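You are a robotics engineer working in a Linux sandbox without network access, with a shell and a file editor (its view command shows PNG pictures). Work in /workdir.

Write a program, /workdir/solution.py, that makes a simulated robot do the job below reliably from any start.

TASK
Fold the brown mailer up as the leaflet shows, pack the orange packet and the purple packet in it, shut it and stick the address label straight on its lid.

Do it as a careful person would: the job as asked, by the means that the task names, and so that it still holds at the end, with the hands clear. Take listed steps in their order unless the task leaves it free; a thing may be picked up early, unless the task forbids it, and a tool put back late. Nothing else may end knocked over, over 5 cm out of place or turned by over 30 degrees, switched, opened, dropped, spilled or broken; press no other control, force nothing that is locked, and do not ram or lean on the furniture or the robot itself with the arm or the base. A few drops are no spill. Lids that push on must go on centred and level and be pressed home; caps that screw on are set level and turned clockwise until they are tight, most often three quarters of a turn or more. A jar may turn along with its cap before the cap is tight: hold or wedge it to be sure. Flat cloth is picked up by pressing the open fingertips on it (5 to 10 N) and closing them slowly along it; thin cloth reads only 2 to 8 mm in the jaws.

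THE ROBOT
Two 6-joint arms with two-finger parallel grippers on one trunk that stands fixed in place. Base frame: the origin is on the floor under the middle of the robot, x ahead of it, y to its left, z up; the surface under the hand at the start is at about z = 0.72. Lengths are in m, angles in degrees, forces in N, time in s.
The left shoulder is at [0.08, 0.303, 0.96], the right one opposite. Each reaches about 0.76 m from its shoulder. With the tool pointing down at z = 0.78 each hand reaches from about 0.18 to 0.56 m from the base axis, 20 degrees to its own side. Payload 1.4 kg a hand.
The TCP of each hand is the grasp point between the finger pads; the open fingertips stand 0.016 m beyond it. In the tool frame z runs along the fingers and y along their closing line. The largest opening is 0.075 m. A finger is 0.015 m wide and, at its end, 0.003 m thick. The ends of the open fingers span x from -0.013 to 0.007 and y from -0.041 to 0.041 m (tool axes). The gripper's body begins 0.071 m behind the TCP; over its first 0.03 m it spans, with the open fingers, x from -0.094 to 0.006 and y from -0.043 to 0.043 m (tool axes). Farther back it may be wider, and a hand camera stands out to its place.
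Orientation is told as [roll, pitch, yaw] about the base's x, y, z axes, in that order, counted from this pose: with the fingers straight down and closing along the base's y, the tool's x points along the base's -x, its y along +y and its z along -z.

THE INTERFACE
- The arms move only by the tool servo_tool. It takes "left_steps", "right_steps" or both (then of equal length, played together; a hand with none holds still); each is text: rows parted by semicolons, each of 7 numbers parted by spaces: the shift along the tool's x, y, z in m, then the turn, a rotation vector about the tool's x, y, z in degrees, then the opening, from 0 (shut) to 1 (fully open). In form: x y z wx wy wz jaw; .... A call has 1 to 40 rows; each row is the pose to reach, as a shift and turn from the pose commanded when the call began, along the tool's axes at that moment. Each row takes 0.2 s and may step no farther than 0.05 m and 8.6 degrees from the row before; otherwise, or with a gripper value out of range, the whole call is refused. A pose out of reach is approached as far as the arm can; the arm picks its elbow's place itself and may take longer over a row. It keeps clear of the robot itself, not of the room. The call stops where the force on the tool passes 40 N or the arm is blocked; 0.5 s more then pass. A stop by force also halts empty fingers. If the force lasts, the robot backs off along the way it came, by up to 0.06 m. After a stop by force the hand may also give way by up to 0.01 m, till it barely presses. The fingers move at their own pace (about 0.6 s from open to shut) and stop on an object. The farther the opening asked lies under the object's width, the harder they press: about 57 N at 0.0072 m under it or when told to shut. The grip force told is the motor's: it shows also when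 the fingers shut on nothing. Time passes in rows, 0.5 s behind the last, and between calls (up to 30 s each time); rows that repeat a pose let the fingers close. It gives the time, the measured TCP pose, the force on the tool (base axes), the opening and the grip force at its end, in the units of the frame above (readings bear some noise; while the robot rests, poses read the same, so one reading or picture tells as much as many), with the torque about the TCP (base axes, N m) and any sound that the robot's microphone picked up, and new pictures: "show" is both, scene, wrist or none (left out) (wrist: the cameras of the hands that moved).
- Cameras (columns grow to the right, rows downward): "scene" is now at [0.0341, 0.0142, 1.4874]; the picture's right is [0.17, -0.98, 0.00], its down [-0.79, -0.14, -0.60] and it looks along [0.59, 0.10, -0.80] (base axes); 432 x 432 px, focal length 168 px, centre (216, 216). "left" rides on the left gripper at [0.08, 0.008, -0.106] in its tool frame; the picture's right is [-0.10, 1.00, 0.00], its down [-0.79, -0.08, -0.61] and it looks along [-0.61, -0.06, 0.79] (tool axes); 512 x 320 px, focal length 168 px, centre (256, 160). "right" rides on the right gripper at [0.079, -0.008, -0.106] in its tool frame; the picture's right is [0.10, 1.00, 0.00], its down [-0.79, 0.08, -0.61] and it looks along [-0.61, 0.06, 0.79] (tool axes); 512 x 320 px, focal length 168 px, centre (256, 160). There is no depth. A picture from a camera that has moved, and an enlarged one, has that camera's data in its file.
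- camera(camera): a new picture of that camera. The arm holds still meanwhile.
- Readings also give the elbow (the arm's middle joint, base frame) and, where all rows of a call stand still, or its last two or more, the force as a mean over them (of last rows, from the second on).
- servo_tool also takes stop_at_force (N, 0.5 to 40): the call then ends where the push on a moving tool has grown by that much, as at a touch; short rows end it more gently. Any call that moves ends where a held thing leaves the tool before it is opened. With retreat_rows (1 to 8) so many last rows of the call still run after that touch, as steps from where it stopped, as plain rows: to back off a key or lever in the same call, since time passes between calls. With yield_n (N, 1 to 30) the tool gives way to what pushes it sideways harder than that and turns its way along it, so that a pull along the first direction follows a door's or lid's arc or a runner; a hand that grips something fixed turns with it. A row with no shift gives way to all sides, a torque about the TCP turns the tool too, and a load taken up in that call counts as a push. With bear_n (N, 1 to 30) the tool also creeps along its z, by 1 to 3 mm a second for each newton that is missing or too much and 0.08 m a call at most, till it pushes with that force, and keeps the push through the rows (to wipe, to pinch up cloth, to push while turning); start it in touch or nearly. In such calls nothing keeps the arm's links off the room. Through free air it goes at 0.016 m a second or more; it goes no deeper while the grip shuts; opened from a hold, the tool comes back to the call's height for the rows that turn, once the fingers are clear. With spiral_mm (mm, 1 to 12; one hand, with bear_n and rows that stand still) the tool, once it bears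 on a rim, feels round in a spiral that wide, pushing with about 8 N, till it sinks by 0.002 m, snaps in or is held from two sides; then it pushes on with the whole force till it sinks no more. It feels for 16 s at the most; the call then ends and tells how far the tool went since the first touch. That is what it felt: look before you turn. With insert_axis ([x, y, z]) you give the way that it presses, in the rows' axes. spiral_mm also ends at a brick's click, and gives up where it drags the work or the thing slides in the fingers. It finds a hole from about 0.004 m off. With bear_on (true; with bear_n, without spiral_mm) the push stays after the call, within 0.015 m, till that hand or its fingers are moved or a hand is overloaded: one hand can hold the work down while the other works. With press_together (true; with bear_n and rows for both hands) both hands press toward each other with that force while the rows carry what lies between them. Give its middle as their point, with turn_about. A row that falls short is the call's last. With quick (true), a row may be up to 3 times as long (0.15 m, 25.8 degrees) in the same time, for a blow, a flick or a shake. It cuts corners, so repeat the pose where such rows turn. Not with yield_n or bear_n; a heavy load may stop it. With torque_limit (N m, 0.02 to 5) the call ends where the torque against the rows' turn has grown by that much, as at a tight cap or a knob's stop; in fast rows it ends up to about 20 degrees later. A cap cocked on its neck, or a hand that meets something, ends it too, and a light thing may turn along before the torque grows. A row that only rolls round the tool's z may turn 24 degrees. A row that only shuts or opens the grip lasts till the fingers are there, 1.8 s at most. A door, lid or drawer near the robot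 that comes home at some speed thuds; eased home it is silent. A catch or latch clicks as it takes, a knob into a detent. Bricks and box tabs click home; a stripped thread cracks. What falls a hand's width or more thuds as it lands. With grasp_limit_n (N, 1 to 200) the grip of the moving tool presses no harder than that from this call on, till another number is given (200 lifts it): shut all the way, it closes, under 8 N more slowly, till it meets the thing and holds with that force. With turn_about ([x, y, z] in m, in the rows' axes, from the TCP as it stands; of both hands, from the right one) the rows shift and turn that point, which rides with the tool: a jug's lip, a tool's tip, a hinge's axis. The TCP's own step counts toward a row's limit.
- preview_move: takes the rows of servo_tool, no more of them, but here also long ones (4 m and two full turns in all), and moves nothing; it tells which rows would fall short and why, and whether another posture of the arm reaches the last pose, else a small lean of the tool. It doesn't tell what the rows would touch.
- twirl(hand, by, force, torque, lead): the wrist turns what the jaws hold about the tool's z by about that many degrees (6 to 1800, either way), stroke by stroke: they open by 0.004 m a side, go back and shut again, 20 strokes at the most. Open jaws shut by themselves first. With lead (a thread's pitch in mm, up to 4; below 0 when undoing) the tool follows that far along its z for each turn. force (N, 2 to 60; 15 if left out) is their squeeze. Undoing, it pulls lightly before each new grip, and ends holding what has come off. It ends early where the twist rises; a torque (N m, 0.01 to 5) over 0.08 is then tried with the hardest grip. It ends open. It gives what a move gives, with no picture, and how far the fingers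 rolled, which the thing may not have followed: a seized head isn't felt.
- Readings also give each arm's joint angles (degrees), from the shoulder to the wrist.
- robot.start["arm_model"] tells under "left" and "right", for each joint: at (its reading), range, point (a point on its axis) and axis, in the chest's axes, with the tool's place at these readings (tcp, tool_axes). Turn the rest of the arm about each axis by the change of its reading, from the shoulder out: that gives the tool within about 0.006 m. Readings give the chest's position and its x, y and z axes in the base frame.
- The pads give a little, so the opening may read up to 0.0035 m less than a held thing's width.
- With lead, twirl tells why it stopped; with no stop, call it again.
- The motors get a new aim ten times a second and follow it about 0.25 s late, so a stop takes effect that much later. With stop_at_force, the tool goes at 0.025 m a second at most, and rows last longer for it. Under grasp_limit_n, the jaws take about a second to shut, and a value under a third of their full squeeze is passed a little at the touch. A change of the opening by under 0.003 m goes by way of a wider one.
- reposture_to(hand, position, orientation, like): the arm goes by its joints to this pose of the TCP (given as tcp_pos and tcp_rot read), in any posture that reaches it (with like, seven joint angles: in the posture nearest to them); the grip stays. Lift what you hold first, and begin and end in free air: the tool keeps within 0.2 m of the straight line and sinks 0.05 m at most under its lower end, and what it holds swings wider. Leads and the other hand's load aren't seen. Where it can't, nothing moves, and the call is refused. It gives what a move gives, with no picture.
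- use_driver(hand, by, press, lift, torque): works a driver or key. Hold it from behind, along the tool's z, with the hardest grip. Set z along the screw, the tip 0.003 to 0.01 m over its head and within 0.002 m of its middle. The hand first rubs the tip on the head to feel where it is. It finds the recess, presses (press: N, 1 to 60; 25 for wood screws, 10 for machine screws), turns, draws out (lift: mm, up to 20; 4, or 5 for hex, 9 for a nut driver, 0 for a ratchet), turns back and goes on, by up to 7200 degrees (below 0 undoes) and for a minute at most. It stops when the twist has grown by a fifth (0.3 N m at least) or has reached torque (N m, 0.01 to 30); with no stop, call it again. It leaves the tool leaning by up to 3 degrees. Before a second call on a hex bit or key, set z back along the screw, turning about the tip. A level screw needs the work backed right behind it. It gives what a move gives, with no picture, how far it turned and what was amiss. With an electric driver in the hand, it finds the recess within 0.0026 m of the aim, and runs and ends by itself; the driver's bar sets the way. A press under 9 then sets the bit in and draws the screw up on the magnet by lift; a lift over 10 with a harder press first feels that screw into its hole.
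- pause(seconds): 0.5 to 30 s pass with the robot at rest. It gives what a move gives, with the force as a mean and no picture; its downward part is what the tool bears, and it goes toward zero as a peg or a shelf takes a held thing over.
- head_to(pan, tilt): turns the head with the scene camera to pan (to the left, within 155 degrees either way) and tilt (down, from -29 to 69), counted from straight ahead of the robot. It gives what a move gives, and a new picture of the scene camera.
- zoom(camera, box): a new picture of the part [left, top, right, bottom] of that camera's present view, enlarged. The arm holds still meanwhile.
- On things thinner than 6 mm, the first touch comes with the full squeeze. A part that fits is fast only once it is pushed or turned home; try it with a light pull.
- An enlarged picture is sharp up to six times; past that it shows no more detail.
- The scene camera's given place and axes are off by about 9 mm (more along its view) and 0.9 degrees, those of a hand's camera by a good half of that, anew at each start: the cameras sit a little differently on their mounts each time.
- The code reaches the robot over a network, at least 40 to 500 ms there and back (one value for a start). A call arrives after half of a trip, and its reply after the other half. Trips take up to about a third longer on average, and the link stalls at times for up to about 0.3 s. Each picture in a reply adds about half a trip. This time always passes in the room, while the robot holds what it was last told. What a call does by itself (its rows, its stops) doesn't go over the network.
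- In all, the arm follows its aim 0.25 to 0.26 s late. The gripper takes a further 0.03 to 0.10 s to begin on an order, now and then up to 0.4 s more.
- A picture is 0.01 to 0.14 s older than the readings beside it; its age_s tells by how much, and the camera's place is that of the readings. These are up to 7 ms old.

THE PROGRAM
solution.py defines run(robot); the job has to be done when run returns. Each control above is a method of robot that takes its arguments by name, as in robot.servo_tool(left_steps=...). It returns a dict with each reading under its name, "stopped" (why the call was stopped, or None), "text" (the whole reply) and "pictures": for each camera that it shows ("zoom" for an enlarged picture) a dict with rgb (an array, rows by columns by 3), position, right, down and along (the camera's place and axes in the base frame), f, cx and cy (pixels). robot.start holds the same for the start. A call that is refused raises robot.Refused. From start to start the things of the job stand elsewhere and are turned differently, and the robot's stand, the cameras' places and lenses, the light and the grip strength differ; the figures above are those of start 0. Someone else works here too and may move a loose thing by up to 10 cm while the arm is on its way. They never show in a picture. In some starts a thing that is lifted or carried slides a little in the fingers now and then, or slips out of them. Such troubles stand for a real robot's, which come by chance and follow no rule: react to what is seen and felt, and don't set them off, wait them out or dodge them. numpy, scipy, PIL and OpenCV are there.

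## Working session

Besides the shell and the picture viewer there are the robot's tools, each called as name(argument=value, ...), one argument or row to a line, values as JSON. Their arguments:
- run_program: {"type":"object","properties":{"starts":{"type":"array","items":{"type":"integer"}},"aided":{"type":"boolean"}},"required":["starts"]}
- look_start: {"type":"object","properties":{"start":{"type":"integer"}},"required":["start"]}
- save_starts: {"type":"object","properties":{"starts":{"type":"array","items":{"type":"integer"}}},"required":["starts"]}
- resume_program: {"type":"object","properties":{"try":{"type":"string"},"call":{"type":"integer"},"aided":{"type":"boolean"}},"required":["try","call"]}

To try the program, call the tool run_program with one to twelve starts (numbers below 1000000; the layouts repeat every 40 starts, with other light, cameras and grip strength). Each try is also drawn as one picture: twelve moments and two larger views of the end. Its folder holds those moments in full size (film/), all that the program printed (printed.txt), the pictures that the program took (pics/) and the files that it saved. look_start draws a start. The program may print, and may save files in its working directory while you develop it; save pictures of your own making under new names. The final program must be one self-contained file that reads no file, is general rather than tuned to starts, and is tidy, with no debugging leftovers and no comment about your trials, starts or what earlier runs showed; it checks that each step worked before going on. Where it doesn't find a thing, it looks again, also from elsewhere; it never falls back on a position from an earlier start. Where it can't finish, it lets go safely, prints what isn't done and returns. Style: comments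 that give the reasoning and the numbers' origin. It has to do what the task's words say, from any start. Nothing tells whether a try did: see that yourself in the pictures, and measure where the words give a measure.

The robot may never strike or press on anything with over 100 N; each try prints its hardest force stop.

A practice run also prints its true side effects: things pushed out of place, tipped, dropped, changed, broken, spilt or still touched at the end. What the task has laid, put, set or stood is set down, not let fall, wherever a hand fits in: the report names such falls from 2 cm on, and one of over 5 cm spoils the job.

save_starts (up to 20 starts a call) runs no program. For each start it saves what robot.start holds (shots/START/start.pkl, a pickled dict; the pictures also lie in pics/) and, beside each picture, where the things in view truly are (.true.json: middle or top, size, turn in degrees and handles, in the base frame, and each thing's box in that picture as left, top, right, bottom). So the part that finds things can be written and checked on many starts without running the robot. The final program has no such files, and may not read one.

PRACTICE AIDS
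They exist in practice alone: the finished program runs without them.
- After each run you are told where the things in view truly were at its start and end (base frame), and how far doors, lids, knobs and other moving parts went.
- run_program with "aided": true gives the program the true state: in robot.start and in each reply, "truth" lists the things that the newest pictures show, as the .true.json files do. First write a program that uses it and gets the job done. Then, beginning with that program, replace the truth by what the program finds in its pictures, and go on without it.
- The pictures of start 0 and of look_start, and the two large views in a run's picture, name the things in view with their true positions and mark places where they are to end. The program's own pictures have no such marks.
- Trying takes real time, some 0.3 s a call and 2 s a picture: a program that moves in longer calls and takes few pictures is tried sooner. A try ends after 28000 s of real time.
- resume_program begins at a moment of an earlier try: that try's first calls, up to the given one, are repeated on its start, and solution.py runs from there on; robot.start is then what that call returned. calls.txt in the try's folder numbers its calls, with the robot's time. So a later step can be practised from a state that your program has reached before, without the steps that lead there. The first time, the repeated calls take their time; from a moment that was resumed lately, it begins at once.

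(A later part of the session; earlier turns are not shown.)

```bash
cd /workdir; cat src/50_rig.py src/60_calibrate.py
```

```text
# ----------------------------------------------------------------- the rig

FULL_OPENING = 75.0


def hand_at(p, heading, lean=0.0, toward=0.0):
    """Fingertips at p, pointing down, with the gripper's body on the `heading` side of them and
    its camera opposite; then the whole hand leant by `lean` to the side `toward`."""
    return Pose(p, turn(lean * np.array([-sin(toward), cos(toward), 0])) @ rz(heading) @ FINGERS_DOWN)


def steps_between(starts, goals, shift, angle):
    """Even steps from one (pose, opening) of each hand to the next, none over `shift` and `angle`."""
    count = 1
    for hand, (start, was) in starts.items():
        goal, opening = goals[hand]
        # The fingers need three rows for their whole way.
        count = max(count, np.linalg.norm(goal.p - start.p) / shift, abs(opening - was) / 25.01,
                    np.linalg.norm(turn_vector(start.R.T @ goal.R)) / angle)
    return [{hand: (start.toward(goals[hand][0], share), was + share * (goals[hand][1] - was))
             for hand, (start, was) in starts.items()} for share in np.linspace(0, 1, int(np.ceil(count)) + 1)[1:]]


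class Arm:
    """One arm's commanded pose, and what tells its true pose from the one that it reads."""

    def __init__(self, hand):
        self.hand = hand
        self.offsets = np.zeros(6)      # true joint angles less those read
        self.mount = None               # the camera's true pose in the tips' frame
        self.command = None
        self.opening = FULL_OPENING

    def true(self, read):
        return forward(self.hand, inverse(self.hand, read) + self.offsets)

    def as_read(self, true):
        """The pose to ask for. Where a joint would pass its limit, the hand leans to keep the tips in place."""
        def miss(joints):
            pose = forward(self.hand, joints + self.offsets)
            return np.r_[pose.p - true.p, 0.2 * turn_vector(true.R.T @ pose.R)]

        q, limits = inverse(self.hand, true) - self.offsets, (JOINT_LOW + 1, JOINT_HIGH - 1)
        if (q != np.clip(q, *limits)).any():
            q = least_squares(miss, np.clip(q, *limits), bounds=limits, method="dogbox", max_nfev=15).x
        return forward(self.hand, q)


class Rig:
    """Both arms and the cameras, addressed in true poses of the base frame."""

    def __init__(self, robot):
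        self.robot = robot
        self.reply = robot.start
        self.clicks = 0                 # how many the microphone has picked up
        self.head = None                # the scene camera's calibrated pose
        self.arms = {hand: Arm(hand) for hand in HANDS}
        for hand, arm in self.arms.items():
            arm.command = self.read(hand)
            arm.mount = arm.command.inverse() @ Picture(robot.start["pictures"][hand]).pose

    def read(self, hand):
        roll, pitch, yaw = self.reply[hand + "_tcp_rot"]
        R = rz(yaw) @ ry(pitch) @ rx(roll) @ FINGERS_DOWN
        return Pose(np.array(self.reply[hand + "_tcp_pos"]) / MM, R) @ TCP_TO_TIP

    def tip(self, hand):
        return self.arms[hand].true(self.read(hand))

    def aim(self, hand):
        return self.arms[hand].true(self.arms[hand].command)

    def width(self, hand):
        return self.reply[hand + "_grip_width"] / MM

    def move(self, step=25.0, rest=0, left=None, right=None, **options):
        """Go through each hand's waypoints, the n-th of both together, at most `step` mm a row.

        A waypoint is a pose or (pose, opening). Returns why the robot stopped short, or None.
        """
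        paths = {hand: path if isinstance(path, list) else [path]
                 for hand, path in zip(HANDS, (left, right)) if path is not None}
        here, rows = {hand: (self.aim(hand), self.arms[hand].opening) for hand in paths}, []
        for index in range(max(map(len, paths.values()))):
            there = {hand: path[min(index, len(path) - 1)] for hand, path in paths.items()}
            there = {hand: goal if isinstance(goal, tuple) else (goal, here[hand][1]) for hand, goal in there.items()}
            rows += [{hand: (self.arms[hand].as_read(pose), opening) for hand, (pose, opening) in row.items()}
                     for row in steps_between(here, there, step, min(7.5, step))]
            here = there
        return self.play(rows + rows[-1:] * rest, options)

    def settle(self, hand, pose, opening, within=1.5):
        """Friction stops the joints short. Aim beyond `pose` by what is missing until the tips are there."""
        aim = pose
        for _ in range(4):
            self.move(8, **{hand: (aim, opening)})
            lag = pose.p - self.tip(hand).p
            if np.linalg.norm(lag) < within:
                break
            aim = aim.shifted(0.8 * lag)

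    def play(self, rows, options):
        overloads = 0
        still = {hand: (arm.command, arm.opening) for hand, arm in self.arms.items()}
        while rows:
            # The robot refuses rows of over 50 mm or 8.6 degrees, and calls of over 40 rows.
            before = [{hand: (self.arms[hand].command, self.arms[hand].opening) for hand in rows[0]}] + rows
            rows = [part for start, goal in zip(before, rows) for part in steps_between(start, goal, 46, 8.4)]
            stopped = self.send({hand: [row[hand] for row in rows[:40]] for hand in rows[0]}, options)
            if not stopped:
                rows = rows[40:]
                continue
            # Card that gives way between the fingers looks to the robot like a lost load, and
            # card that snaps makes the force peak for a moment. Neither is a reason to give up.
            overloads += "left the tool" not in stopped
            if "stop_at_force" in options or overloads > 1:
                return stopped
            # A stop slackens the other hand too, which may have been holding the mailer down.
            done = int(re.search(r"stopped in row (\d+)", self.reply["text"])[1]) - 1
            rows = [still | row for row in rows[done:]]
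        return None

    def send(self, rows, options):
        steps = {}
        for hand, path in rows.items():
            arm = self.arms[hand]
            back, lines = arm.command.inverse(), []
            for arm.command, arm.opening in path:
                shift = back @ arm.command @ TCP_TO_TIP.inverse()
                row = [*(shift.p + TCP_TO_TIP.p) * MM, *turn_vector(shift.R), arm.opening / FULL_OPENING]
                lines.append(" ".join(f"{value:.5f}" for value in row))
            steps[hand + "_steps"] = "; ".join(lines)
        self.reply = self.robot.servo_tool(**steps, **options)
        self.clicks += self.reply["text"].count("click")
        for hand in HANDS:
            # Rows count from the robot's own command, which stays where a cut-short move ended.
            if self.reply["stopped"] or f"{hand} hand out of reach" in self.reply["text"]:
                self.arms[hand].command = self.read(hand)
        return self.reply["stopped"]

    def hand_picture(self, hand):
        picture = Picture(self.robot.camera(camera=hand)["pictures"][hand])
        picture.pose = self.tip(hand) @ self.arms[hand].mount
        return picture

    def aim_head(self):
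        self.overview = Picture(self.robot.head_to(pan=0, tilt=60)["pictures"]["scene"])
        self.head = self.overview.pose

    def head_picture(self, middle, radius):
        """An enlarged scene picture of everything within `radius` of the point `middle`."""
        column, row = self.overview.project(np.array(middle, float), self.head)
        half = self.overview.f * radius / np.linalg.norm(middle - self.head.p)
        box = np.clip([column - half, row - half, column + half, row + half], 0, 431)
        picture = Picture(self.robot.zoom(camera="scene", box=[int(v) for v in box])["pictures"]["zoom"])
        picture.pose = self.head
        return picture

    def park(self, *hands):
        """Out of the scene camera's view of the work, high over everything on the table."""
        self.move(40, **{hand: hand_at((300, 370 * SIDE[hand], 930), 0) for hand in hands})


# ------------------------------------------------------------- calibration

def calibration_views(hand, blank):
    """Poses over the blank that differ enough in roll and lean to tell the joints' errors apart."""
    toward = blank @ (0, 50, 0) - arm_base(hand)
    ahead = atan2(toward[1], toward[0])
    reach = min(np.hypot(*toward[:2]) - 20, 410)
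    spot = arm_base(hand) * (1, 1, 0) + (reach * cos(ahead), reach * sin(ahead), TABLE_Z + 110)
    return [hand_at(spot, ahead + SIDE[hand] * roll, lean, ahead + SIDE[hand] * side)
            for roll, lean, side in ((50, 0, 0), (0, 25, 180), (-55, 0, 0), (-10, 25, -110), (20, 25, 110))]


def calibrate(rig, blank):
    """Find the joints' and hand cameras' errors, with the flat blank as the target."""
    views, shifts = [], {}
    for hand, arm in rig.arms.items():
        pictures, guess = [], blank
        for pose in calibration_views(hand, blank):
            rig.move(40, rest=1, **{hand: (pose, FULL_OPENING)})
            picture = rig.hand_picture(hand)
            pictures.append(picture)
            seen, fitting = camera_from_edges(picture, guess.inverse() @ picture.pose)
            if fitting > 150:
                guess = picture.pose @ seen.inverse()
                views.append((hand, inverse(hand, rig.read(hand)), seen))
        shifts[hand] = camera_shift_from_fingers(pictures, arm.mount)
        rig.park(hand)

    def unpack(v):
        arms = {hand: (part[:6], Pose(rig.arms[hand].mount.p + part[6:9], turn(part[9:]) @ rig.arms[hand].mount.R))
                for hand, part in zip(HANDS, v[3:].reshape(2, 12))}
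        return on_table(*(v[:3] + (*blank.p[:2], blank.yaw))), arms

    def misses(v):
        target, arms = unpack(v)
        out = []
        for hand, q, seen in views:
            miss = (target @ seen).inverse() @ forward(hand, q + arms[hand][0]) @ arms[hand][1]
            out += [miss.p, turn_vector(miss.R) / 0.25]
        for hand, part in zip(HANDS, v[3:].reshape(2, 12)):
            # The fingers fix where the tips lie in the camera's frame, best across its view.
            tips = arms[hand][1].inverse().p - rig.arms[hand].mount.shifted(shifts[hand]).inverse().p
            out += [part[:6] / 1.5, part[9:] / 0.4, tips / (0.3, 0.3, 1.0)]
        return np.concatenate(out)

    fit = least_squares(misses, np.zeros(27), loss="soft_l1", f_scale=2)
    blank, arms = unpack(fit.x)
    for hand, arm in rig.arms.items():
        arm.offsets, arm.mount = arms[hand]
    log("calib", len(views), np.sqrt(np.mean(fit.fun ** 2)), fit.x, shifts)
    return blank
```

```bash
cd /workdir; cat src/70_bench.py src/72_walls.py src/74_ears.py
```

```text
# --------------------------------------------------------------- the bench

def stance(heading, out=0.0, back=0.0):
    """A hand's axes over the mailer: see hand_at; it leans `out` toward +x and `back` toward +y."""
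    return hand_at((0, 0, 0), heading, np.hypot(out, back), atan2(back, out)).R


def placed(point, axes, spot=(0, 0, 0)):
    """The hand pose with these axes that brings `spot`, in the tips' frame, to `point`."""
    return Pose(point - axes @ spot, axes)


def flank(side, depth):
    """A spot on the outer face of a shut finger, which is 3.3 mm thick and tapers by 1 in 5."""
    return np.array([0, side * (3.3 + 0.2 * depth), -depth])


def front_edge(depth):
    return np.array([6.0, 0, -depth])


class Bench:
    """Moves in the mailer's frame. They are written for the right hand and mirrored for the left."""

    def __init__(self, rig, box):
        self.rig, self.box = rig, box

    @staticmethod
    def mirrored(hand, pose):
        flip = -SIDE[hand]
        return Pose(pose.p * (flip, 1, 1), np.diag([flip, 1, 1]) @ pose.R @ np.diag([1, flip, 1]))

    def tip(self, hand):
        return self.mirrored(hand, self.box.inverse() @ self.rig.tip(hand))

    def waypoint(self, hand, pose, opening=0.0, force=(0, 0, 0)):
        force = self.box.R @ (np.array(force) * (-SIDE[hand], 1, 1))
        return pushing(hand, self.box @ self.mirrored(hand, pose), force), opening

    def go(self, paths, step=25.0, **options):
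        """`paths` gives each hand's waypoints: a pose (fingers shut), or (pose, opening[, force])."""
        return self.rig.move(step, **options, **{
            hand: [self.waypoint(hand, *(point if isinstance(point, tuple) else (point,))) for point in path]
            for hand, path in paths.items()})

    def hold_down(self, hand, pose, opening=0.0):
        """Pin the mailer to the table. The tips bear first, so that leaning on does not drag it."""
        self.go({hand: [(pose.shifted(-2 * Z), opening, (0, 0, -f)) for f in (0, 17)]}, 5)

    def feel_edge(self, hand, pose, force, opening=0.0):
        """Feel for the table, then along it for the edge expected at `pose`; returns how far off they are."""
        way = unit(force)
        self.go({hand: [(pose.shifted(z * Z - 7 * way), opening) for z in (6, -8)]}, 5)
        level = (self.tip(hand).p - pose.p) * Z
        self.go({hand: [(pose.shifted(level - 7 * way), opening), (pose.shifted(level + 3 * way), opening, force),
                        (pose.shifted(level + 3 * way), opening, force - 7 * Z)]}, 6)
        return level + way * ((self.tip(hand).p - pose.p) @ way)

    def follow(self, hand, path, most=5.0):
        """Go through (pose, opening, force) waypoints one by one. Where the tips lag, because the
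        card resists more than `force`, lean on harder, by up to `most` N."""
        axes, extra = self.box.R * (-SIDE[hand], 1, 1), np.zeros(3)
        for pose, opening, force in path:
            for _ in range(3):
                self.go({hand: [(pose, opening, force + extra)]}, 10)
                lag = pose.p - self.tip(hand).p
                # The added 1 mm per N keeps the stiff direction, along the hand, from taking all the force.
                extra += np.linalg.solve(axes.T @ give(hand, self.rig.tip(hand)) @ axes + np.eye(3), lag)
                extra *= min(1, most / (np.linalg.norm(extra) + 1e-9))
                if VERB: log("    lag", lag.round(), "F", (force + extra).round(1))
                if np.linalg.norm(lag) < 4:
                    break


# ------------------------------------------------------ front and back walls

KEPT = 0.58                         # the share of its bend that a crease keeps...
SETTING_S = 8                       # ...after it has been held bent for this long
OVERBEND = 151
OTHER = {"left": "right", "right": "left"}


def pinch_up(bench, hand, pin, axes, span, lean):
    """Bend a flat panel up with one hand: one finger pins the card at `pin`, the other closes on the
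    panel's edge `span` away, and the hand rocks back on the first finger. `axes(lean)` is its stance."""
    def rocked(angle, width):
        return placed((*pin, CARD), axes(angle), (0, side * width / 2, 0))

    side = np.sign((axes(0) - axes(10))[2, 1])
    press = (0, 0, -14)
    wide = min(span + 9, FULL_OPENING)
    start = rocked(-3, wide)
    bench.go({hand: [(start.shifted(z * Z), wide) for z in (30, 8)]})
    bench.go({hand: [(start.shifted(-2 * Z), wide), (start.shifted(-2 * Z), wide, press)]}, 5)
    bench.go({hand: [(rocked(-3, span), span - 20, press)]}, rest=3, grasp_limit_n=14)
    dbg(bench, "shut", hand)
    bench.go({hand: [(rocked(a, span - a / 10), span - 20, press) for a in np.linspace(-3, lean, 6)[1:]]})
    dbg(bench, "leant", hand)
    end = rocked(lean / 2, span)
    bench.go({hand: [(end, span - 20, press), (end, wide), (end, wide), (rocked(lean / 3, wide).shifted(10 * Z), wide)]})
    dbg(bench, "off", hand)


def raise_front_wall(bench, hand):
    for lean in (24, 33):
        pinch_up(bench, hand, (50, -42), lambda lean: stance(180, 8, lean), 65, lean)
        relocate(bench)

    def on_wall(angle):
        depth = np.interp(angle, (18, 55, 105), (18, 14, 13))
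        wall, axes = folded("front", {"front": angle}), stance(180, 28, np.interp(angle, (60, 105), (-14, 0)))
        if angle < 102:
            return placed(wall @ (40, -107.2, 0), axes, flank(-1, depth))
        return placed(wall @ (40, depth - 107.2, 0), axes, flank(-1, 0))

    holder, held = OTHER[hand], Pose((50, 30, CARD), stance(180, 40, -5))
    start = on_wall(18).shifted(-12 * Y)
    bench.go({hand: [start.shifted(50 * Z)]}, grasp_limit_n=200)
    bench.go({holder: [(held.shifted(z * Z), 36) for z in (60, 10)], hand: [start.shifted(50 * Z), start]})
    bench.hold_down(holder, held, 36)
    path = [(on_wall(a), 0, 3 * np.array((0, sin(max(a, 80)), cos(max(a, 80))))) for a in range(18, 145, 14)]
    bench.go({hand: path[:-2]}, 8)
    dbg(bench, "116", hand)
    bench.follow(hand, path[-2:])
    bench.rig.reply = bench.rig.robot.pause(seconds=SETTING_S)
    dbg(bench, "140", hand, holder, cam=hand)
    bench.go({hand: [on_wall(120), on_wall(95), on_wall(70), on_wall(70).shifted(50 * Z)]})
    bench.go({holder: [(held, 36), (held.shifted(70 * Z), 36)]})
    dbg(bench, "off", cam=hand)


def raise_back_wall(bench, hand):
    """Lift the lid by its far edge, and swing it on until the back wall's crease has set upright."""
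    holder, held = OTHER[hand], Pose((40, -12, CARD), stance(195, 16, -2))

    def on_edge(angle, depth, clear=0.0, sag=0.0):
        wing = folded("wing", {"back": angle, "lid": sag})
        axes = stance(*blend(angle, {0: (70, -5, -30), 8: (70, -5, -30), 22: (75, 0, -42), 32: (78, 5, -42), 55: (80, 10, -30), 100: (85, 12, -5)}))
        if angle > 90:
            return placed(wing @ (86, 198 - depth, -clear), axes, front_edge(0))
        return placed(wing @ (86, 198 + clear, 0), axes, front_edge(depth))

    start = on_edge(0, 0, 8)
    bench.go({holder: [held.shifted(70 * Z), held.shifted(12 * Z)], hand: [start.shifted(70 * Z), start.shifted(12 * Z)]})
    bench.hold_down(holder, held)
    way = np.array((-0.34, -0.94, 0))
    for _ in range(3):
        bench.go({hand: [start.shifted(12 * Z)]})
        level = bench.feel_edge(hand, on_edge(0, 0), 8 * way)
        bench.go({hand: [(on_edge(a, 0, sag=min(a, 15)).shifted(level), 0, f * way)
                         for a, f in ((0, 8), (8, 8), (16, 7), (24, 6), (32, 5), (42, 4), (52, 3))]}, 12, rest=10)
        dbg(bench, "50", hand, cam=hand)
        bench.go({hand: [on_edge(50, 0, 15), on_edge(30, 0, 20)]})
        dbg(bench, "let go", hand, cam=hand)
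        if DRY or LASTA["B"] > 15:
            break
    aside = Pose((152, 0, CARD), stance(180, 42, 0))
    bench.go({holder: [held, held.shifted(70 * Z), (aside.shifted(70 * Z), 60), (aside.shifted(10 * Z), 60)]})
    bench.hold_down(holder, aside, 60)
    dbg(bench, "seat", hand, cam="scene")
    relocate(bench)
    rest = 27 if DRY else LASTA["B"]
    bench.go({hand: [on_edge(rest, 30, 12), on_edge(rest, 30)]}, 15)
    bench.go({hand: [(on_edge(a, np.interp(a, (rest, 90), (30, 22)), sag=7), 0, (0, -1.5, 0))
                     for a in np.linspace(rest, 140, 10)]}, 8)
    bench.rig.reply = bench.rig.robot.pause(seconds=SETTING_S)
    dbg(bench, "138", hand, holder, cam="scene")
    bench.go({hand: [on_edge(a, 22) for a in (125, 110, 95, 80, 70)] + [on_edge(70, 0).shifted(60 * X)]})
    bench.go({holder: [(aside, 60), (aside.shifted(70 * Z), 60)]})
    dbg(bench, "off", hand, cam="scene")


def overbend(bench, hand, wall, start):
    """Push a half-raised wall over until it lies at OVERBEND, where its ears have to bend back."""
    side = 1 if wall == "back" else -1

    def on_wall(angle):
        if side > 0:
            axes, spot = stance(*blend(angle, {60: (90, 45, 22), 90: (90, 45, 10), 130: (90, 25, -5)})), front_edge(0)
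        else:
            axes, spot = stance(180, 24, -10), flank(-1, 0) + front_edge(0)
        return placed(folded(wall, {wall: angle}) @ (55, side * 97, 0), axes, spot)

    first = on_wall(start)
    bench.go({hand: [first.shifted((90, 30, 50) if side > 0 else 60 * Z), first]})
    bench.go({hand: [(on_wall(a), 0, 3 * np.array((0, -side * sin(a), cos(a)))) for a in range(80, 140, 14)]}, 8)
    goal, force = on_wall(OVERBEND), 7.0
    for _ in range(8):
        bench.go({hand: [(goal, 0, force * np.array((0, -0.3 * side, -0.95)))]}, 8, rest=5)
        lag = (bench.tip(hand) @ front_edge(0) - goal @ front_edge(0))[2]
        dbg(bench, f"{force:.0f} lag {lag:.1f}", hand, cam="truth")
        if lag < 0.7 or force >= 30:
            break
        force = min(force + max(lag, 2), 30)
    bench.rig.reply = bench.rig.robot.pause(seconds=SETTING_S)
    dbg(bench, "held", hand, cam="scene")
    bench.go({hand: [on_wall(a) for a in (130, 110, 90, 70)] + [first.shifted((90, 30, 50) if side > 0 else 60 * Z)]}, 15)
    dbg(bench, "off", hand, cam="truth")


def right_walls(bench, hand):
    """Nudge the front and back walls upright: a crease stays wherever it is left a little under its set."""
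    front = [Pose((68, y, z), stance(180, 35, -12)) for y, z in ((-95, 110), (-95, 42), (-57, 42))]
    bench.go({hand: front[:2]})
    bench.go({hand: [(front[2], 0, 2 * Y), (front[2], 0, 2 * Y), front[1]]}, 8)
    back = [Pose((x, y, 125), stance(85, 25, -5)) for x, y in ((150, 0), (150, 120), (100, 120), (100, 42))]
    bench.go({hand: [front[0], *back[:3]]})
    bench.go({hand: [(back[3], 0, -2 * Y), (back[3], 0, -2 * Y), back[2]]}, 12)
    bench.go({hand: back[1::-1]})
    dbg(bench, "righted", hand, cam="truth")


# -------------------------------------------------------------------- ears

# Strokes that turn an ear in: by its angle, the stance in which only the fingertips touch the card.
EAR_STROKES = {
    1: [{-40: (90, 45, 10), 0: (90, 45, 10), 40: (88, 50, 5), 70: (82, 56, -8), 110: (80, 60, -16)},
        {25: (180, 42, -26), 90: (180, 42, -26), 154: (190, 42, -20)}],
    -1: [{-40: (180, 20, -24), 0: (180, 20, -24), 45: (180, 38, -14), 90: (165, 44, -10), 154: (145, 46, -4)}]}


def turn_ear(bench, hand, side):
    """`side` is 1 for the back ear, -1 for the front one."""
    def on_ear(angle, force=0.0):
        along, inward = np.array([(cos(angle), -side * sin(angle), 0), (-sin(angle), -side * cos(angle), 0)])
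        height = np.interp(angle, (40, 75, 140), (8, 20, 15))
        return Pose((80, side * 52.5, height) + 36 * along - 5 * inward, stance(*blend(angle, stroke))), 0, force * inward

    for stroke in EAR_STROKES[side]:
        first, last = min(stroke), max(stroke)
        start = on_ear(first)[0]
        bench.go({hand: [start.shifted((50, -30 * side, 40)), start.shifted((35, 0, 5)), start]})
        bench.go({hand: [on_ear(a, 3 if a < 60 else 2) for a in range(first + 25, last, 18)]}, 8)
        bench.follow(hand, [on_ear(last, 2)])
        bench.rig.reply = bench.rig.robot.pause(seconds=SETTING_S if last > 150 else 2)
        dbg(bench, "most", hand, cam="truth")
        end = on_ear(0.45 * last - 10)[0]
        bench.go({hand: [on_ear(a * last) for a in (0.85, 0.7, 0.55)] + [end, end.shifted((50, 0, 50))]}, 15)
    dbg(bench, "off", hand, cam="truth")
```

```bash
cd /workdir; cat src/76_sides.py src/78_flaps.py src/80_packets.py src/85_lid.py src/88_label.py
```

```text
# -------------------------------------------------------------- side walls

def side_panel(outer, bend):
    """The inner wall's pose; `bend` is that of the two creases at the wall's top together."""
    top = min(0.8 * bend, 80)
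    return folded("inner", {"outer": outer, "top": top, "inner": bend - top})


def raise_side(bench, hand):
    def on_edge(outer, bend, clear=0.0):
        axes = stance(90, np.interp(outer + bend, (0, 50), (-3, -32)), -20)
        return placed(side_panel(outer, bend) @ (197.7 + clear, 0, 0), axes, flank(1, 0))

    def astride(bend, depth, opening, clear=0.0):
        """The outer finger's pad on the free edge, `depth` up from its tip."""
        return placed(side_panel(0, bend) @ (197.7 + clear, 0, 0), stance(90, 0, -20), (0, -opening / 2, -depth)), opening

    for _ in range(5):
        bench.go({hand: [on_edge(0, 0, 9).shifted(z * Z) for z in (50, 12)]})
        level = bench.feel_edge(hand, on_edge(0, 0), -5 * X)
        bench.go({hand: [(on_edge(o, b).shifted(level), 0, -f * X) for o, b, f in (
            (0, 0, 5.5), (3, 10, 5.5), (6, 20, 5.5), (8, 30, 7), (8, 45, 7), (8, 58, 5))]}, 10, rest=10)
        dbg(bench, "stroke", hand, cam="truth")
        if DRY or np.linalg.norm(bench.rig.tip(hand).p - bench.rig.aim(hand).p) > 5:
            break
    bench.go({hand: [on_edge(8, 58, 15), astride(40, 0, 50, 25), astride(18, 14, 70, 10)]})
    bench.go({hand: [(*astride(b, 14, w), -2 * X) for b, w in ((18, 66), (32, 60), (46, 50), (60, 40), (75, 26))]
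              + [astride(90, 20, 10)]}, 8)

    def gripping(outer, bend):
        return placed(side_panel(outer, bend) @ (197.7, 0, CARD / 2), stance(90, 90 - outer - bend, -20 - outer / 9), (0, 0, -depth))

    depth = 20
    bench.go({hand: [gripping(0, 90)]}, rest=3)
    dbg(bench, "gripped", hand, cam="truth")
    bench.go({hand: [gripping(0, 90).shifted(-12 * Z)]}, 6)
    depth += gripping(0, 90).p[2] - bench.tip(hand).p[2] - 2 if not DRY else 4
    dbg(bench, f"felt {depth:.1f}", hand, cam="truth")
    assert DRY or LASTA.get("Rt", 0) + LASTA.get("Ri", 0) > 60
    bench.go({hand: [(gripping(o, 90 - 0.88 * o), 0, 3 * np.array((-sin(o), 0, cos(o)))) for o in range(15, 91, 15)]}, 8, rest=15)
    dbg(bench, "up", hand, cam="truth")
    end = gripping(45, 45)
    bench.go({hand: [gripping(68, 32), end, (end, 20), (end, 20), (end.shifted(35 * Z), 20)]}, 12)
    dbg(bench, "let go", hand, cam="truth")


def roll_side(bench, hand):
    def on_inner(outer, bend, depth, out=0.0, opening=0.0):
        """The inner finger's tip on the inner wall's outer face, `depth` from its free edge."""
        side = np.interp(outer + bend, (150, 210), (3.3, 0))
        return placed(side_panel(outer, bend) @ (197.7 - depth, -12, 0), stance(90, out, -33), (0, opening / 2 + side, 0))

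    start = on_inner(45, 45, 10, 12).shifted(25 * X)
    bench.go({hand: [start.shifted(35 * Z), start]})
    bench.go({hand: [(on_inner(o, b, 10, out, w), w, (-2, 0, 0)) for o, b, out, w in (
        (45, 45, 12, 0), (70, 54, 12, 25), (85, 66, 18, 58), (90, 84, 24, 74))]}, 12)
    dbg(bench, "over", hand, cam="truth")
    bench.go({hand: [(on_inner(90, b, 10, out, w), w) for b, out, w in ((90, 24, 60), (110, 17, 53), (135, 9, 43), (150, 4, 33))]}, 8)
    dbg(bench, "150", hand, cam="truth")
    _, y, z = bench.tip(hand).p
    def home(w):
        return Pose((84.7 - w / 2, y, z - 3), stance(90, 0, -33))
    bench.go({hand: [(home(24), 24)]}, 8, rest=15)
    bench.go({hand: [(home(10), 0)]}, 8, rest=3)
    dbg(bench, "pinched", hand, cam="truth")
    _, y, z = bench.tip(hand).p
    def inner_only(out, w):
        return placed((74.8, y, z), stance(90, out, -33), (0, w / 2, 0))
    bench.go({hand: [(inner_only(out, w), w, (f, 0, -f)) for out, w, f in ((0, 9, 2), (-2, 16, 4), (-4, 24, 4))]}, 5, rest=2)
    dbg(bench, "inner", hand, cam="truth")
    for f in (7, 11):
        bench.go({hand: [(inner_only(-4, 24), 24, (0.6 * f, 0, -f))]}, 5, rest=2)
        dbg(bench, f"down {f}", hand, cam="truth")
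    bench.go({hand: [(home(10), 30), (home(10), 30), (home(10).shifted(70 * Z), 30)]})
    dbg(bench, "off", hand, cam=hand)


# ------------------------------------------------------- ------------- wings

def fold_wing(bench, hand, lid):
    """`lid` holds the angles of the back wall and the lid."""
    def on_wing(angle, force=0.0):
        wing = folded("wing", lid | {"wing": angle})
        axes = stance(*blend(angle, {-40: (150, 55, 5), 0: (150, 55, 0), 60: (150, 58, -20), 160: (150, 61, -34)}))
        return Pose(wing @ (104, 143, -4), axes), 0, force * wing.R[:, 2]

    start = on_wing(-45)[0]
    bench.go({hand: [start.shifted((70, -60, 10)), start.shifted(45 * X), start]})
    bench.go({hand: [on_wing(a, 4 if a < 60 else 3) for a in range(-20, 151, 24)]}, 8)
    bench.follow(hand, [on_wing(165, 3)])
    bench.rig.reply = bench.rig.robot.pause(seconds=SETTING_S)
    dbg(bench, "most", hand, cam=hand)
    end = on_wing(60)[0]
    bench.go({hand: [on_wing(a) for a in (140, 115, 90)] + [end, end.shifted((50, -20, 10))]}, 15)
    dbg(bench, "off", hand, cam="scene")


# ----------------------------------------------------------------- packets

PACKET = np.array([92.0, 48, 16])


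def reach_room(hand, tip):
    """Like joint_room, but an elbow that is nearly straight has only millimetres left."""
    return min(joint_room(hand, tip), inverse(hand, tip)[2] - JOINT_LOW[2] - 22)


def packet_grip(bench, packet):
    """The hand, and its pose in the packet's frame, that suit both the pick and the mailer best."""
    options = []
    for hand in HANDS:
        for frame in (packet, packet @ Pose(R=rz(180))):
            for lean in range(15, 31, 5):
                grip = hand_at((-8, 0, 5), 0, lean, 180)
                laid = bench.box @ Pose(R=rz(90 - 90 * SIDE[hand]))
                room = min(reach_room(hand, pose @ grip) for pose in (frame, frame.shifted(60 * Z), laid))
                options.append((min(room, 25) - abs(lean - 22) / 10, hand, frame, grip))
    return max(options, key=lambda option: option[0])


def draw_nearer(rig, packet):
    """Slide a packet that is out of the jaws' reach toward the shoulder, under the fingertips."""
    hand = min(HANDS, key=lambda hand: np.linalg.norm(packet.p - arm_base(hand)))
    way = unit((arm_base(hand) - packet.p) * (1, 1, 0))
    toward = atan2(way[1], way[0])
    spot = max((packet @ (x, 0, PACKET[2]) for x in (-20, 20)), key=lambda spot: spot @ way)
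    start = hand_at(spot, toward + 180, 42, toward)
    end = start.shifted(90 * way)
    rig.move(30, **{hand: [(start.shifted(z * Z - z * way / 2), 0) for z in (90, 12)]})
    rig.move(8, **{hand: [start, pushing(hand, start, -6 * Z), pushing(hand, end, 3 * way - 6 * Z), end, end.shifted(90 * Z)]})
    return hand


def pack(bench, packet, layer):
    rig = bench.rig
    room, hand, frame, grip = packet_grip(bench, packet)
    pick = frame @ grip
    rig.move(35, **{hand: (pick.shifted(70 * Z), FULL_OPENING)})
    rig.move(15, **{hand: pick})
    rig.move(rest=5, grasp_limit_n=6, **{hand: (pick, 0)})
    dbg(bench, "gripped", hand)

    def holding(x, y, z):
        return bench.box @ Pose((-x * SIDE[hand], y, z), rx(9) @ rz(90 - 90 * SIDE[hand])) @ grip

    level = CARD + layer * PACKET[2] + 3
    ahead, high, low = holding(-4, -60, 75), holding(-4, -14, 70), holding(-4, 0, level)
    rig.move(25, **{hand: [pick.shifted(75 * Z), holding(220, -60, 75), ahead, high]})
    rig.move(10, rest=2, **{hand: [holding(-4, -4, level + 12), low]})
    dbg(bench, "laid", hand)
    rig.move(12, **{hand: [(low, 56), (low, 56), (low, 56), holding(-4, -3, level + 20), (high, 10), ahead]})
    rig.move(grasp_limit_n=200, **{hand: holding(150, -60, 75)})
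    dbg(bench, "off", hand)


# ----------------------------------------------------------------- the lid

FENCE_OPENING = 70


def fence():
    """The way to where the open fingers stand behind the back wall, the lower one on the table."""
    stand = placed((48, 57, 0), stance(90, 45, 7), (6, -FENCE_OPENING / 2 - 3.3, 0))
    way = [Pose((190, 0, 110), stance(110, 45, -10)), stand.shifted((115, 16, 30)), stand.shifted((0, 12, 12)), stand.shifted(8 * Z)]
    return [(pose, FENCE_OPENING) for pose in way], stand


def crease_lid(bench, hand, lid):
    """Break the tuck flap's crease and the lid's, in one grip on the flap."""
    def gripping(angle, tuck=0.0, depth=30):
        flap = folded("tuck", lid | {"lid": angle, "tuck": tuck})
        return Pose(flap @ (0, 257.7 - depth, CARD / 2), flap.R @ rx(-90) @ stance(180, 34, 0))

    up = lid["lid"]
    way, stand = fence()
    bench.go({OTHER[hand]: way})
    bench.hold_down(OTHER[hand], stand, FENCE_OPENING)
    bench.go({hand: [(gripping(up, 0, -15).shifted((80, -70, 0)), 40), (gripping(up, 0, -15).shifted(30 * X), 40), (gripping(up), 40)]})
    bench.go({hand: [gripping(up)]}, rest=3)
    dbg(bench, "grip", hand, OTHER[hand], cam="truth")
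    bench.go({hand: [(gripping(5, a).shifted(3 * Y), 0, (0, 2, -4)) for a in range(11, 72, 15)]}, 8, rest=20)
    dbg(bench, "tuck", hand, OTHER[hand], cam="truth")
    bench.go({hand: [(gripping(a, 74 - a).shifted(3 * Y), 0, (0, 1, -4)) for a in range(15, 66, 10)]}, 10, rest=25)
    dbg(bench, "lid", hand, cam="truth")
    bench.go({hand: [(gripping(a, 74 - a).shifted(3 * Y), 0, (0, 1, -1)) for a in (55, 45, 36)]}, 12)
    dbg(bench, "up", hand, cam="truth")

    bench.go({hand: [(gripping(36, 38, depth).shifted(3 * Y), 24) for depth in (30, 30, -14)]}, 15)
    dbg(bench, "off", hand, cam=hand)


def fold_tuck(bench, hand, lid):
    """Push the flap's edge toward the lid's hinge: that bends the flap without shutting the lid."""
    def on_edge(angle, tuck, push=0.0, clear=0.0):
        edge = folded("tuck", lid | {"lid": angle, "tuck": tuck}) @ (-12, 257.7 + clear, 0)
        way = unit(folded("back", lid) @ (-12, 107.2, 0) - edge)
        lean = min(20, 252 - lid["back"] - angle - tuck)
        return placed(edge, rx(-lean) @ stance(180, 34, 0), flank(-1, 9)), 0, push * (way - 0.2 * Z)

    start = on_edge(lid["lid"], lid["tuck"], clear=14)[0]
    bench.go({hand: [start]}, 15)
    dbg(bench, "start", hand, cam=hand)
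    for tuck in np.linspace(lid["tuck"], 120, 7)[1:]:
        bench.follow(hand, [on_edge(np.interp(tuck, (lid["tuck"], 70), (lid["lid"], 46)), tuck, 7)])
        dbg(bench, f"{tuck:.0f}", hand, cam=hand)
    bench.rig.reply = bench.rig.robot.pause(seconds=SETTING_S)
    end = on_edge(42, 55, clear=10)[0]
    bench.go({hand: [on_edge(44, tuck) for tuck in (105, 85, 70)] + [end, end.shifted(50 * Z)]}, 12)
    dbg(bench, "off", hand, cam=hand)


def shut_lid(bench, hand, lid):
    """The front fingertip steers the flap in behind the front wall while the rear one lowers the lid."""
    def fingers(y, z, opening, lean, push=0.0, down=0.0):
        pose = placed((-12, y + hinge, z), rx(lean) @ stance(180, 30, 0), (6, opening / 2, 0))
        return pose, opening, np.array((0, push, -down))

    hinge = 54.7 * cos(lid["back"]) - 2
    bench.go({hand: [fingers(-36, 175, 46, 0), fingers(-36, 145, 46, 0)]})
    for w in ((-38, 119, 46, 0, 2, 3), (-37, 101, 46, 8, 3, 5), (-36, 80, 46, 16, 4, 5), (-38, 70, 46, 19, 4, 5), (-42, 62, 46, 20, 3, 5)):
        bench.follow(hand, [fingers(*w)])
        dbg(bench, f"{w[:2]}", hand, cam=hand)
    for w in ((-62, 67, 62, 10, 0, 4), (-78, 64, 72, 5, 0, 4), (-86, 57, 72, 0, 0, 6), (-86, 57, 72, 0, 0, 12)):
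        bench.go({hand: [fingers(*w)]}, 7, rest=3)
        dbg(bench, f"{w[:2]}", hand, cam=hand)
    bench.rig.reply = bench.rig.robot.pause(seconds=SETTING_S)
    bench.go({hand: [fingers(-86, 58, 72, 0), fingers(-86, 120, 72, 0)]}, 10)
    dbg(bench, "off", hand, cam=hand)


# --------------------------------------------------------------- the label
# Its frame stands on the table under its middle; it is fed out toward -y.

FEEDER_HEIGHT = 75.0
LABEL_PITCH = 48


def label_axes(flip, pitch=LABEL_PITCH):
    """Fingers one above the other, pointing along +y and down; `flip` chooses the camera's side."""
    return rx(-pitch) @ np.array([[flip, 0, 0], [0, 0, 1], [0, -flip, 0]])


def take_label(rig, hand, label, flip):
    def under_edge(angle, opening):
        """The lower pad under the label's free end, which stands 21 mm out, bending it up by `angle`."""
        edge = np.array((0, -14 - 21 * cos(angle), FEEDER_HEIGHT + 21 * sin(angle)))
        return label @ placed(edge, label_axes(flip), (0, flip * opening / 2, -14)), opening

    fb = Bench(rig, label)
    start, back = under_edge(0, 36)[0], -label.R[:, 1]
    rig.move(25, **{hand: [(start.shifted(22 * back + 70 * Z), 36), start.shifted(22 * back)]})
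    rig.move(6, **{hand: start.shifted(4 * back)})
    ldbg(fb, "under", hand)
    rig.move(6, **{hand: [under_edge(a, 36) for a in (0, 25, LABEL_PITCH)]})
    ldbg(fb, "bent", hand)
    rig.move(6, rest=3, **{hand: under_edge(LABEL_PITCH, 0)})
    ldbg(fb, "shut", hand)
    grip = under_edge(LABEL_PITCH, 0)[0]
    for y, z in ((5, 15), (12, 30), (15, 50), (15, 80)):
        rig.move(5, **{hand: grip.shifted(z * Z - y * back)})
        ldbg(fb, f"{z}", hand)


LID_HEIGHT = 55.5


def stick_label(rig, hand, place, flip):
    """`place` is where the label's frame is to end."""
    def holding(y, z, pitch=LABEL_PITCH, opening=0.0, finger=1):
        return place @ placed((0, y, LID_HEIGHT + z), label_axes(flip, pitch), (0, finger * flip * opening / 2, 0))

    fb = Bench(rig, place)
    rig.move(25, **{hand: holding(-2, 90)})
    rig.settle(hand, holding(-2, 53), 0)
    ldbg(fb, "over", hand);ldbg(fb, "over", hand, "scene")
    for y, z in ((-2, 42), (-7, 27), (-14, 14), (-20, 4)):
        rig.settle(hand, holding(y, z), 0)
        ldbg(fb, f"{z}", hand)
    rig.move(8, **{hand: [(holding(-20, 4, pitch, w), w) for pitch, w in ((60, 10), (80, 20), (95, 20))]})
    ldbg(fb, "up", hand)
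    rig.move(5, **{hand: [(pushing(hand, holding(0, 0, 100, w, -1), -6 * Z), w) for w in (20, 20, 20)]})
    ldbg(fb, "pin", hand)
    rig.move(5, **{hand: [(pushing(hand, holding(0, 0, 100, w, -1), -6 * Z), w) for w in (30, 40, 50, 60)]})
    ldbg(fb, "open", hand)
    rig.move(10, **{hand: (holding(0, 40, 100, 60, -1), 60)})
    ldbg(fb, "off", hand)
```

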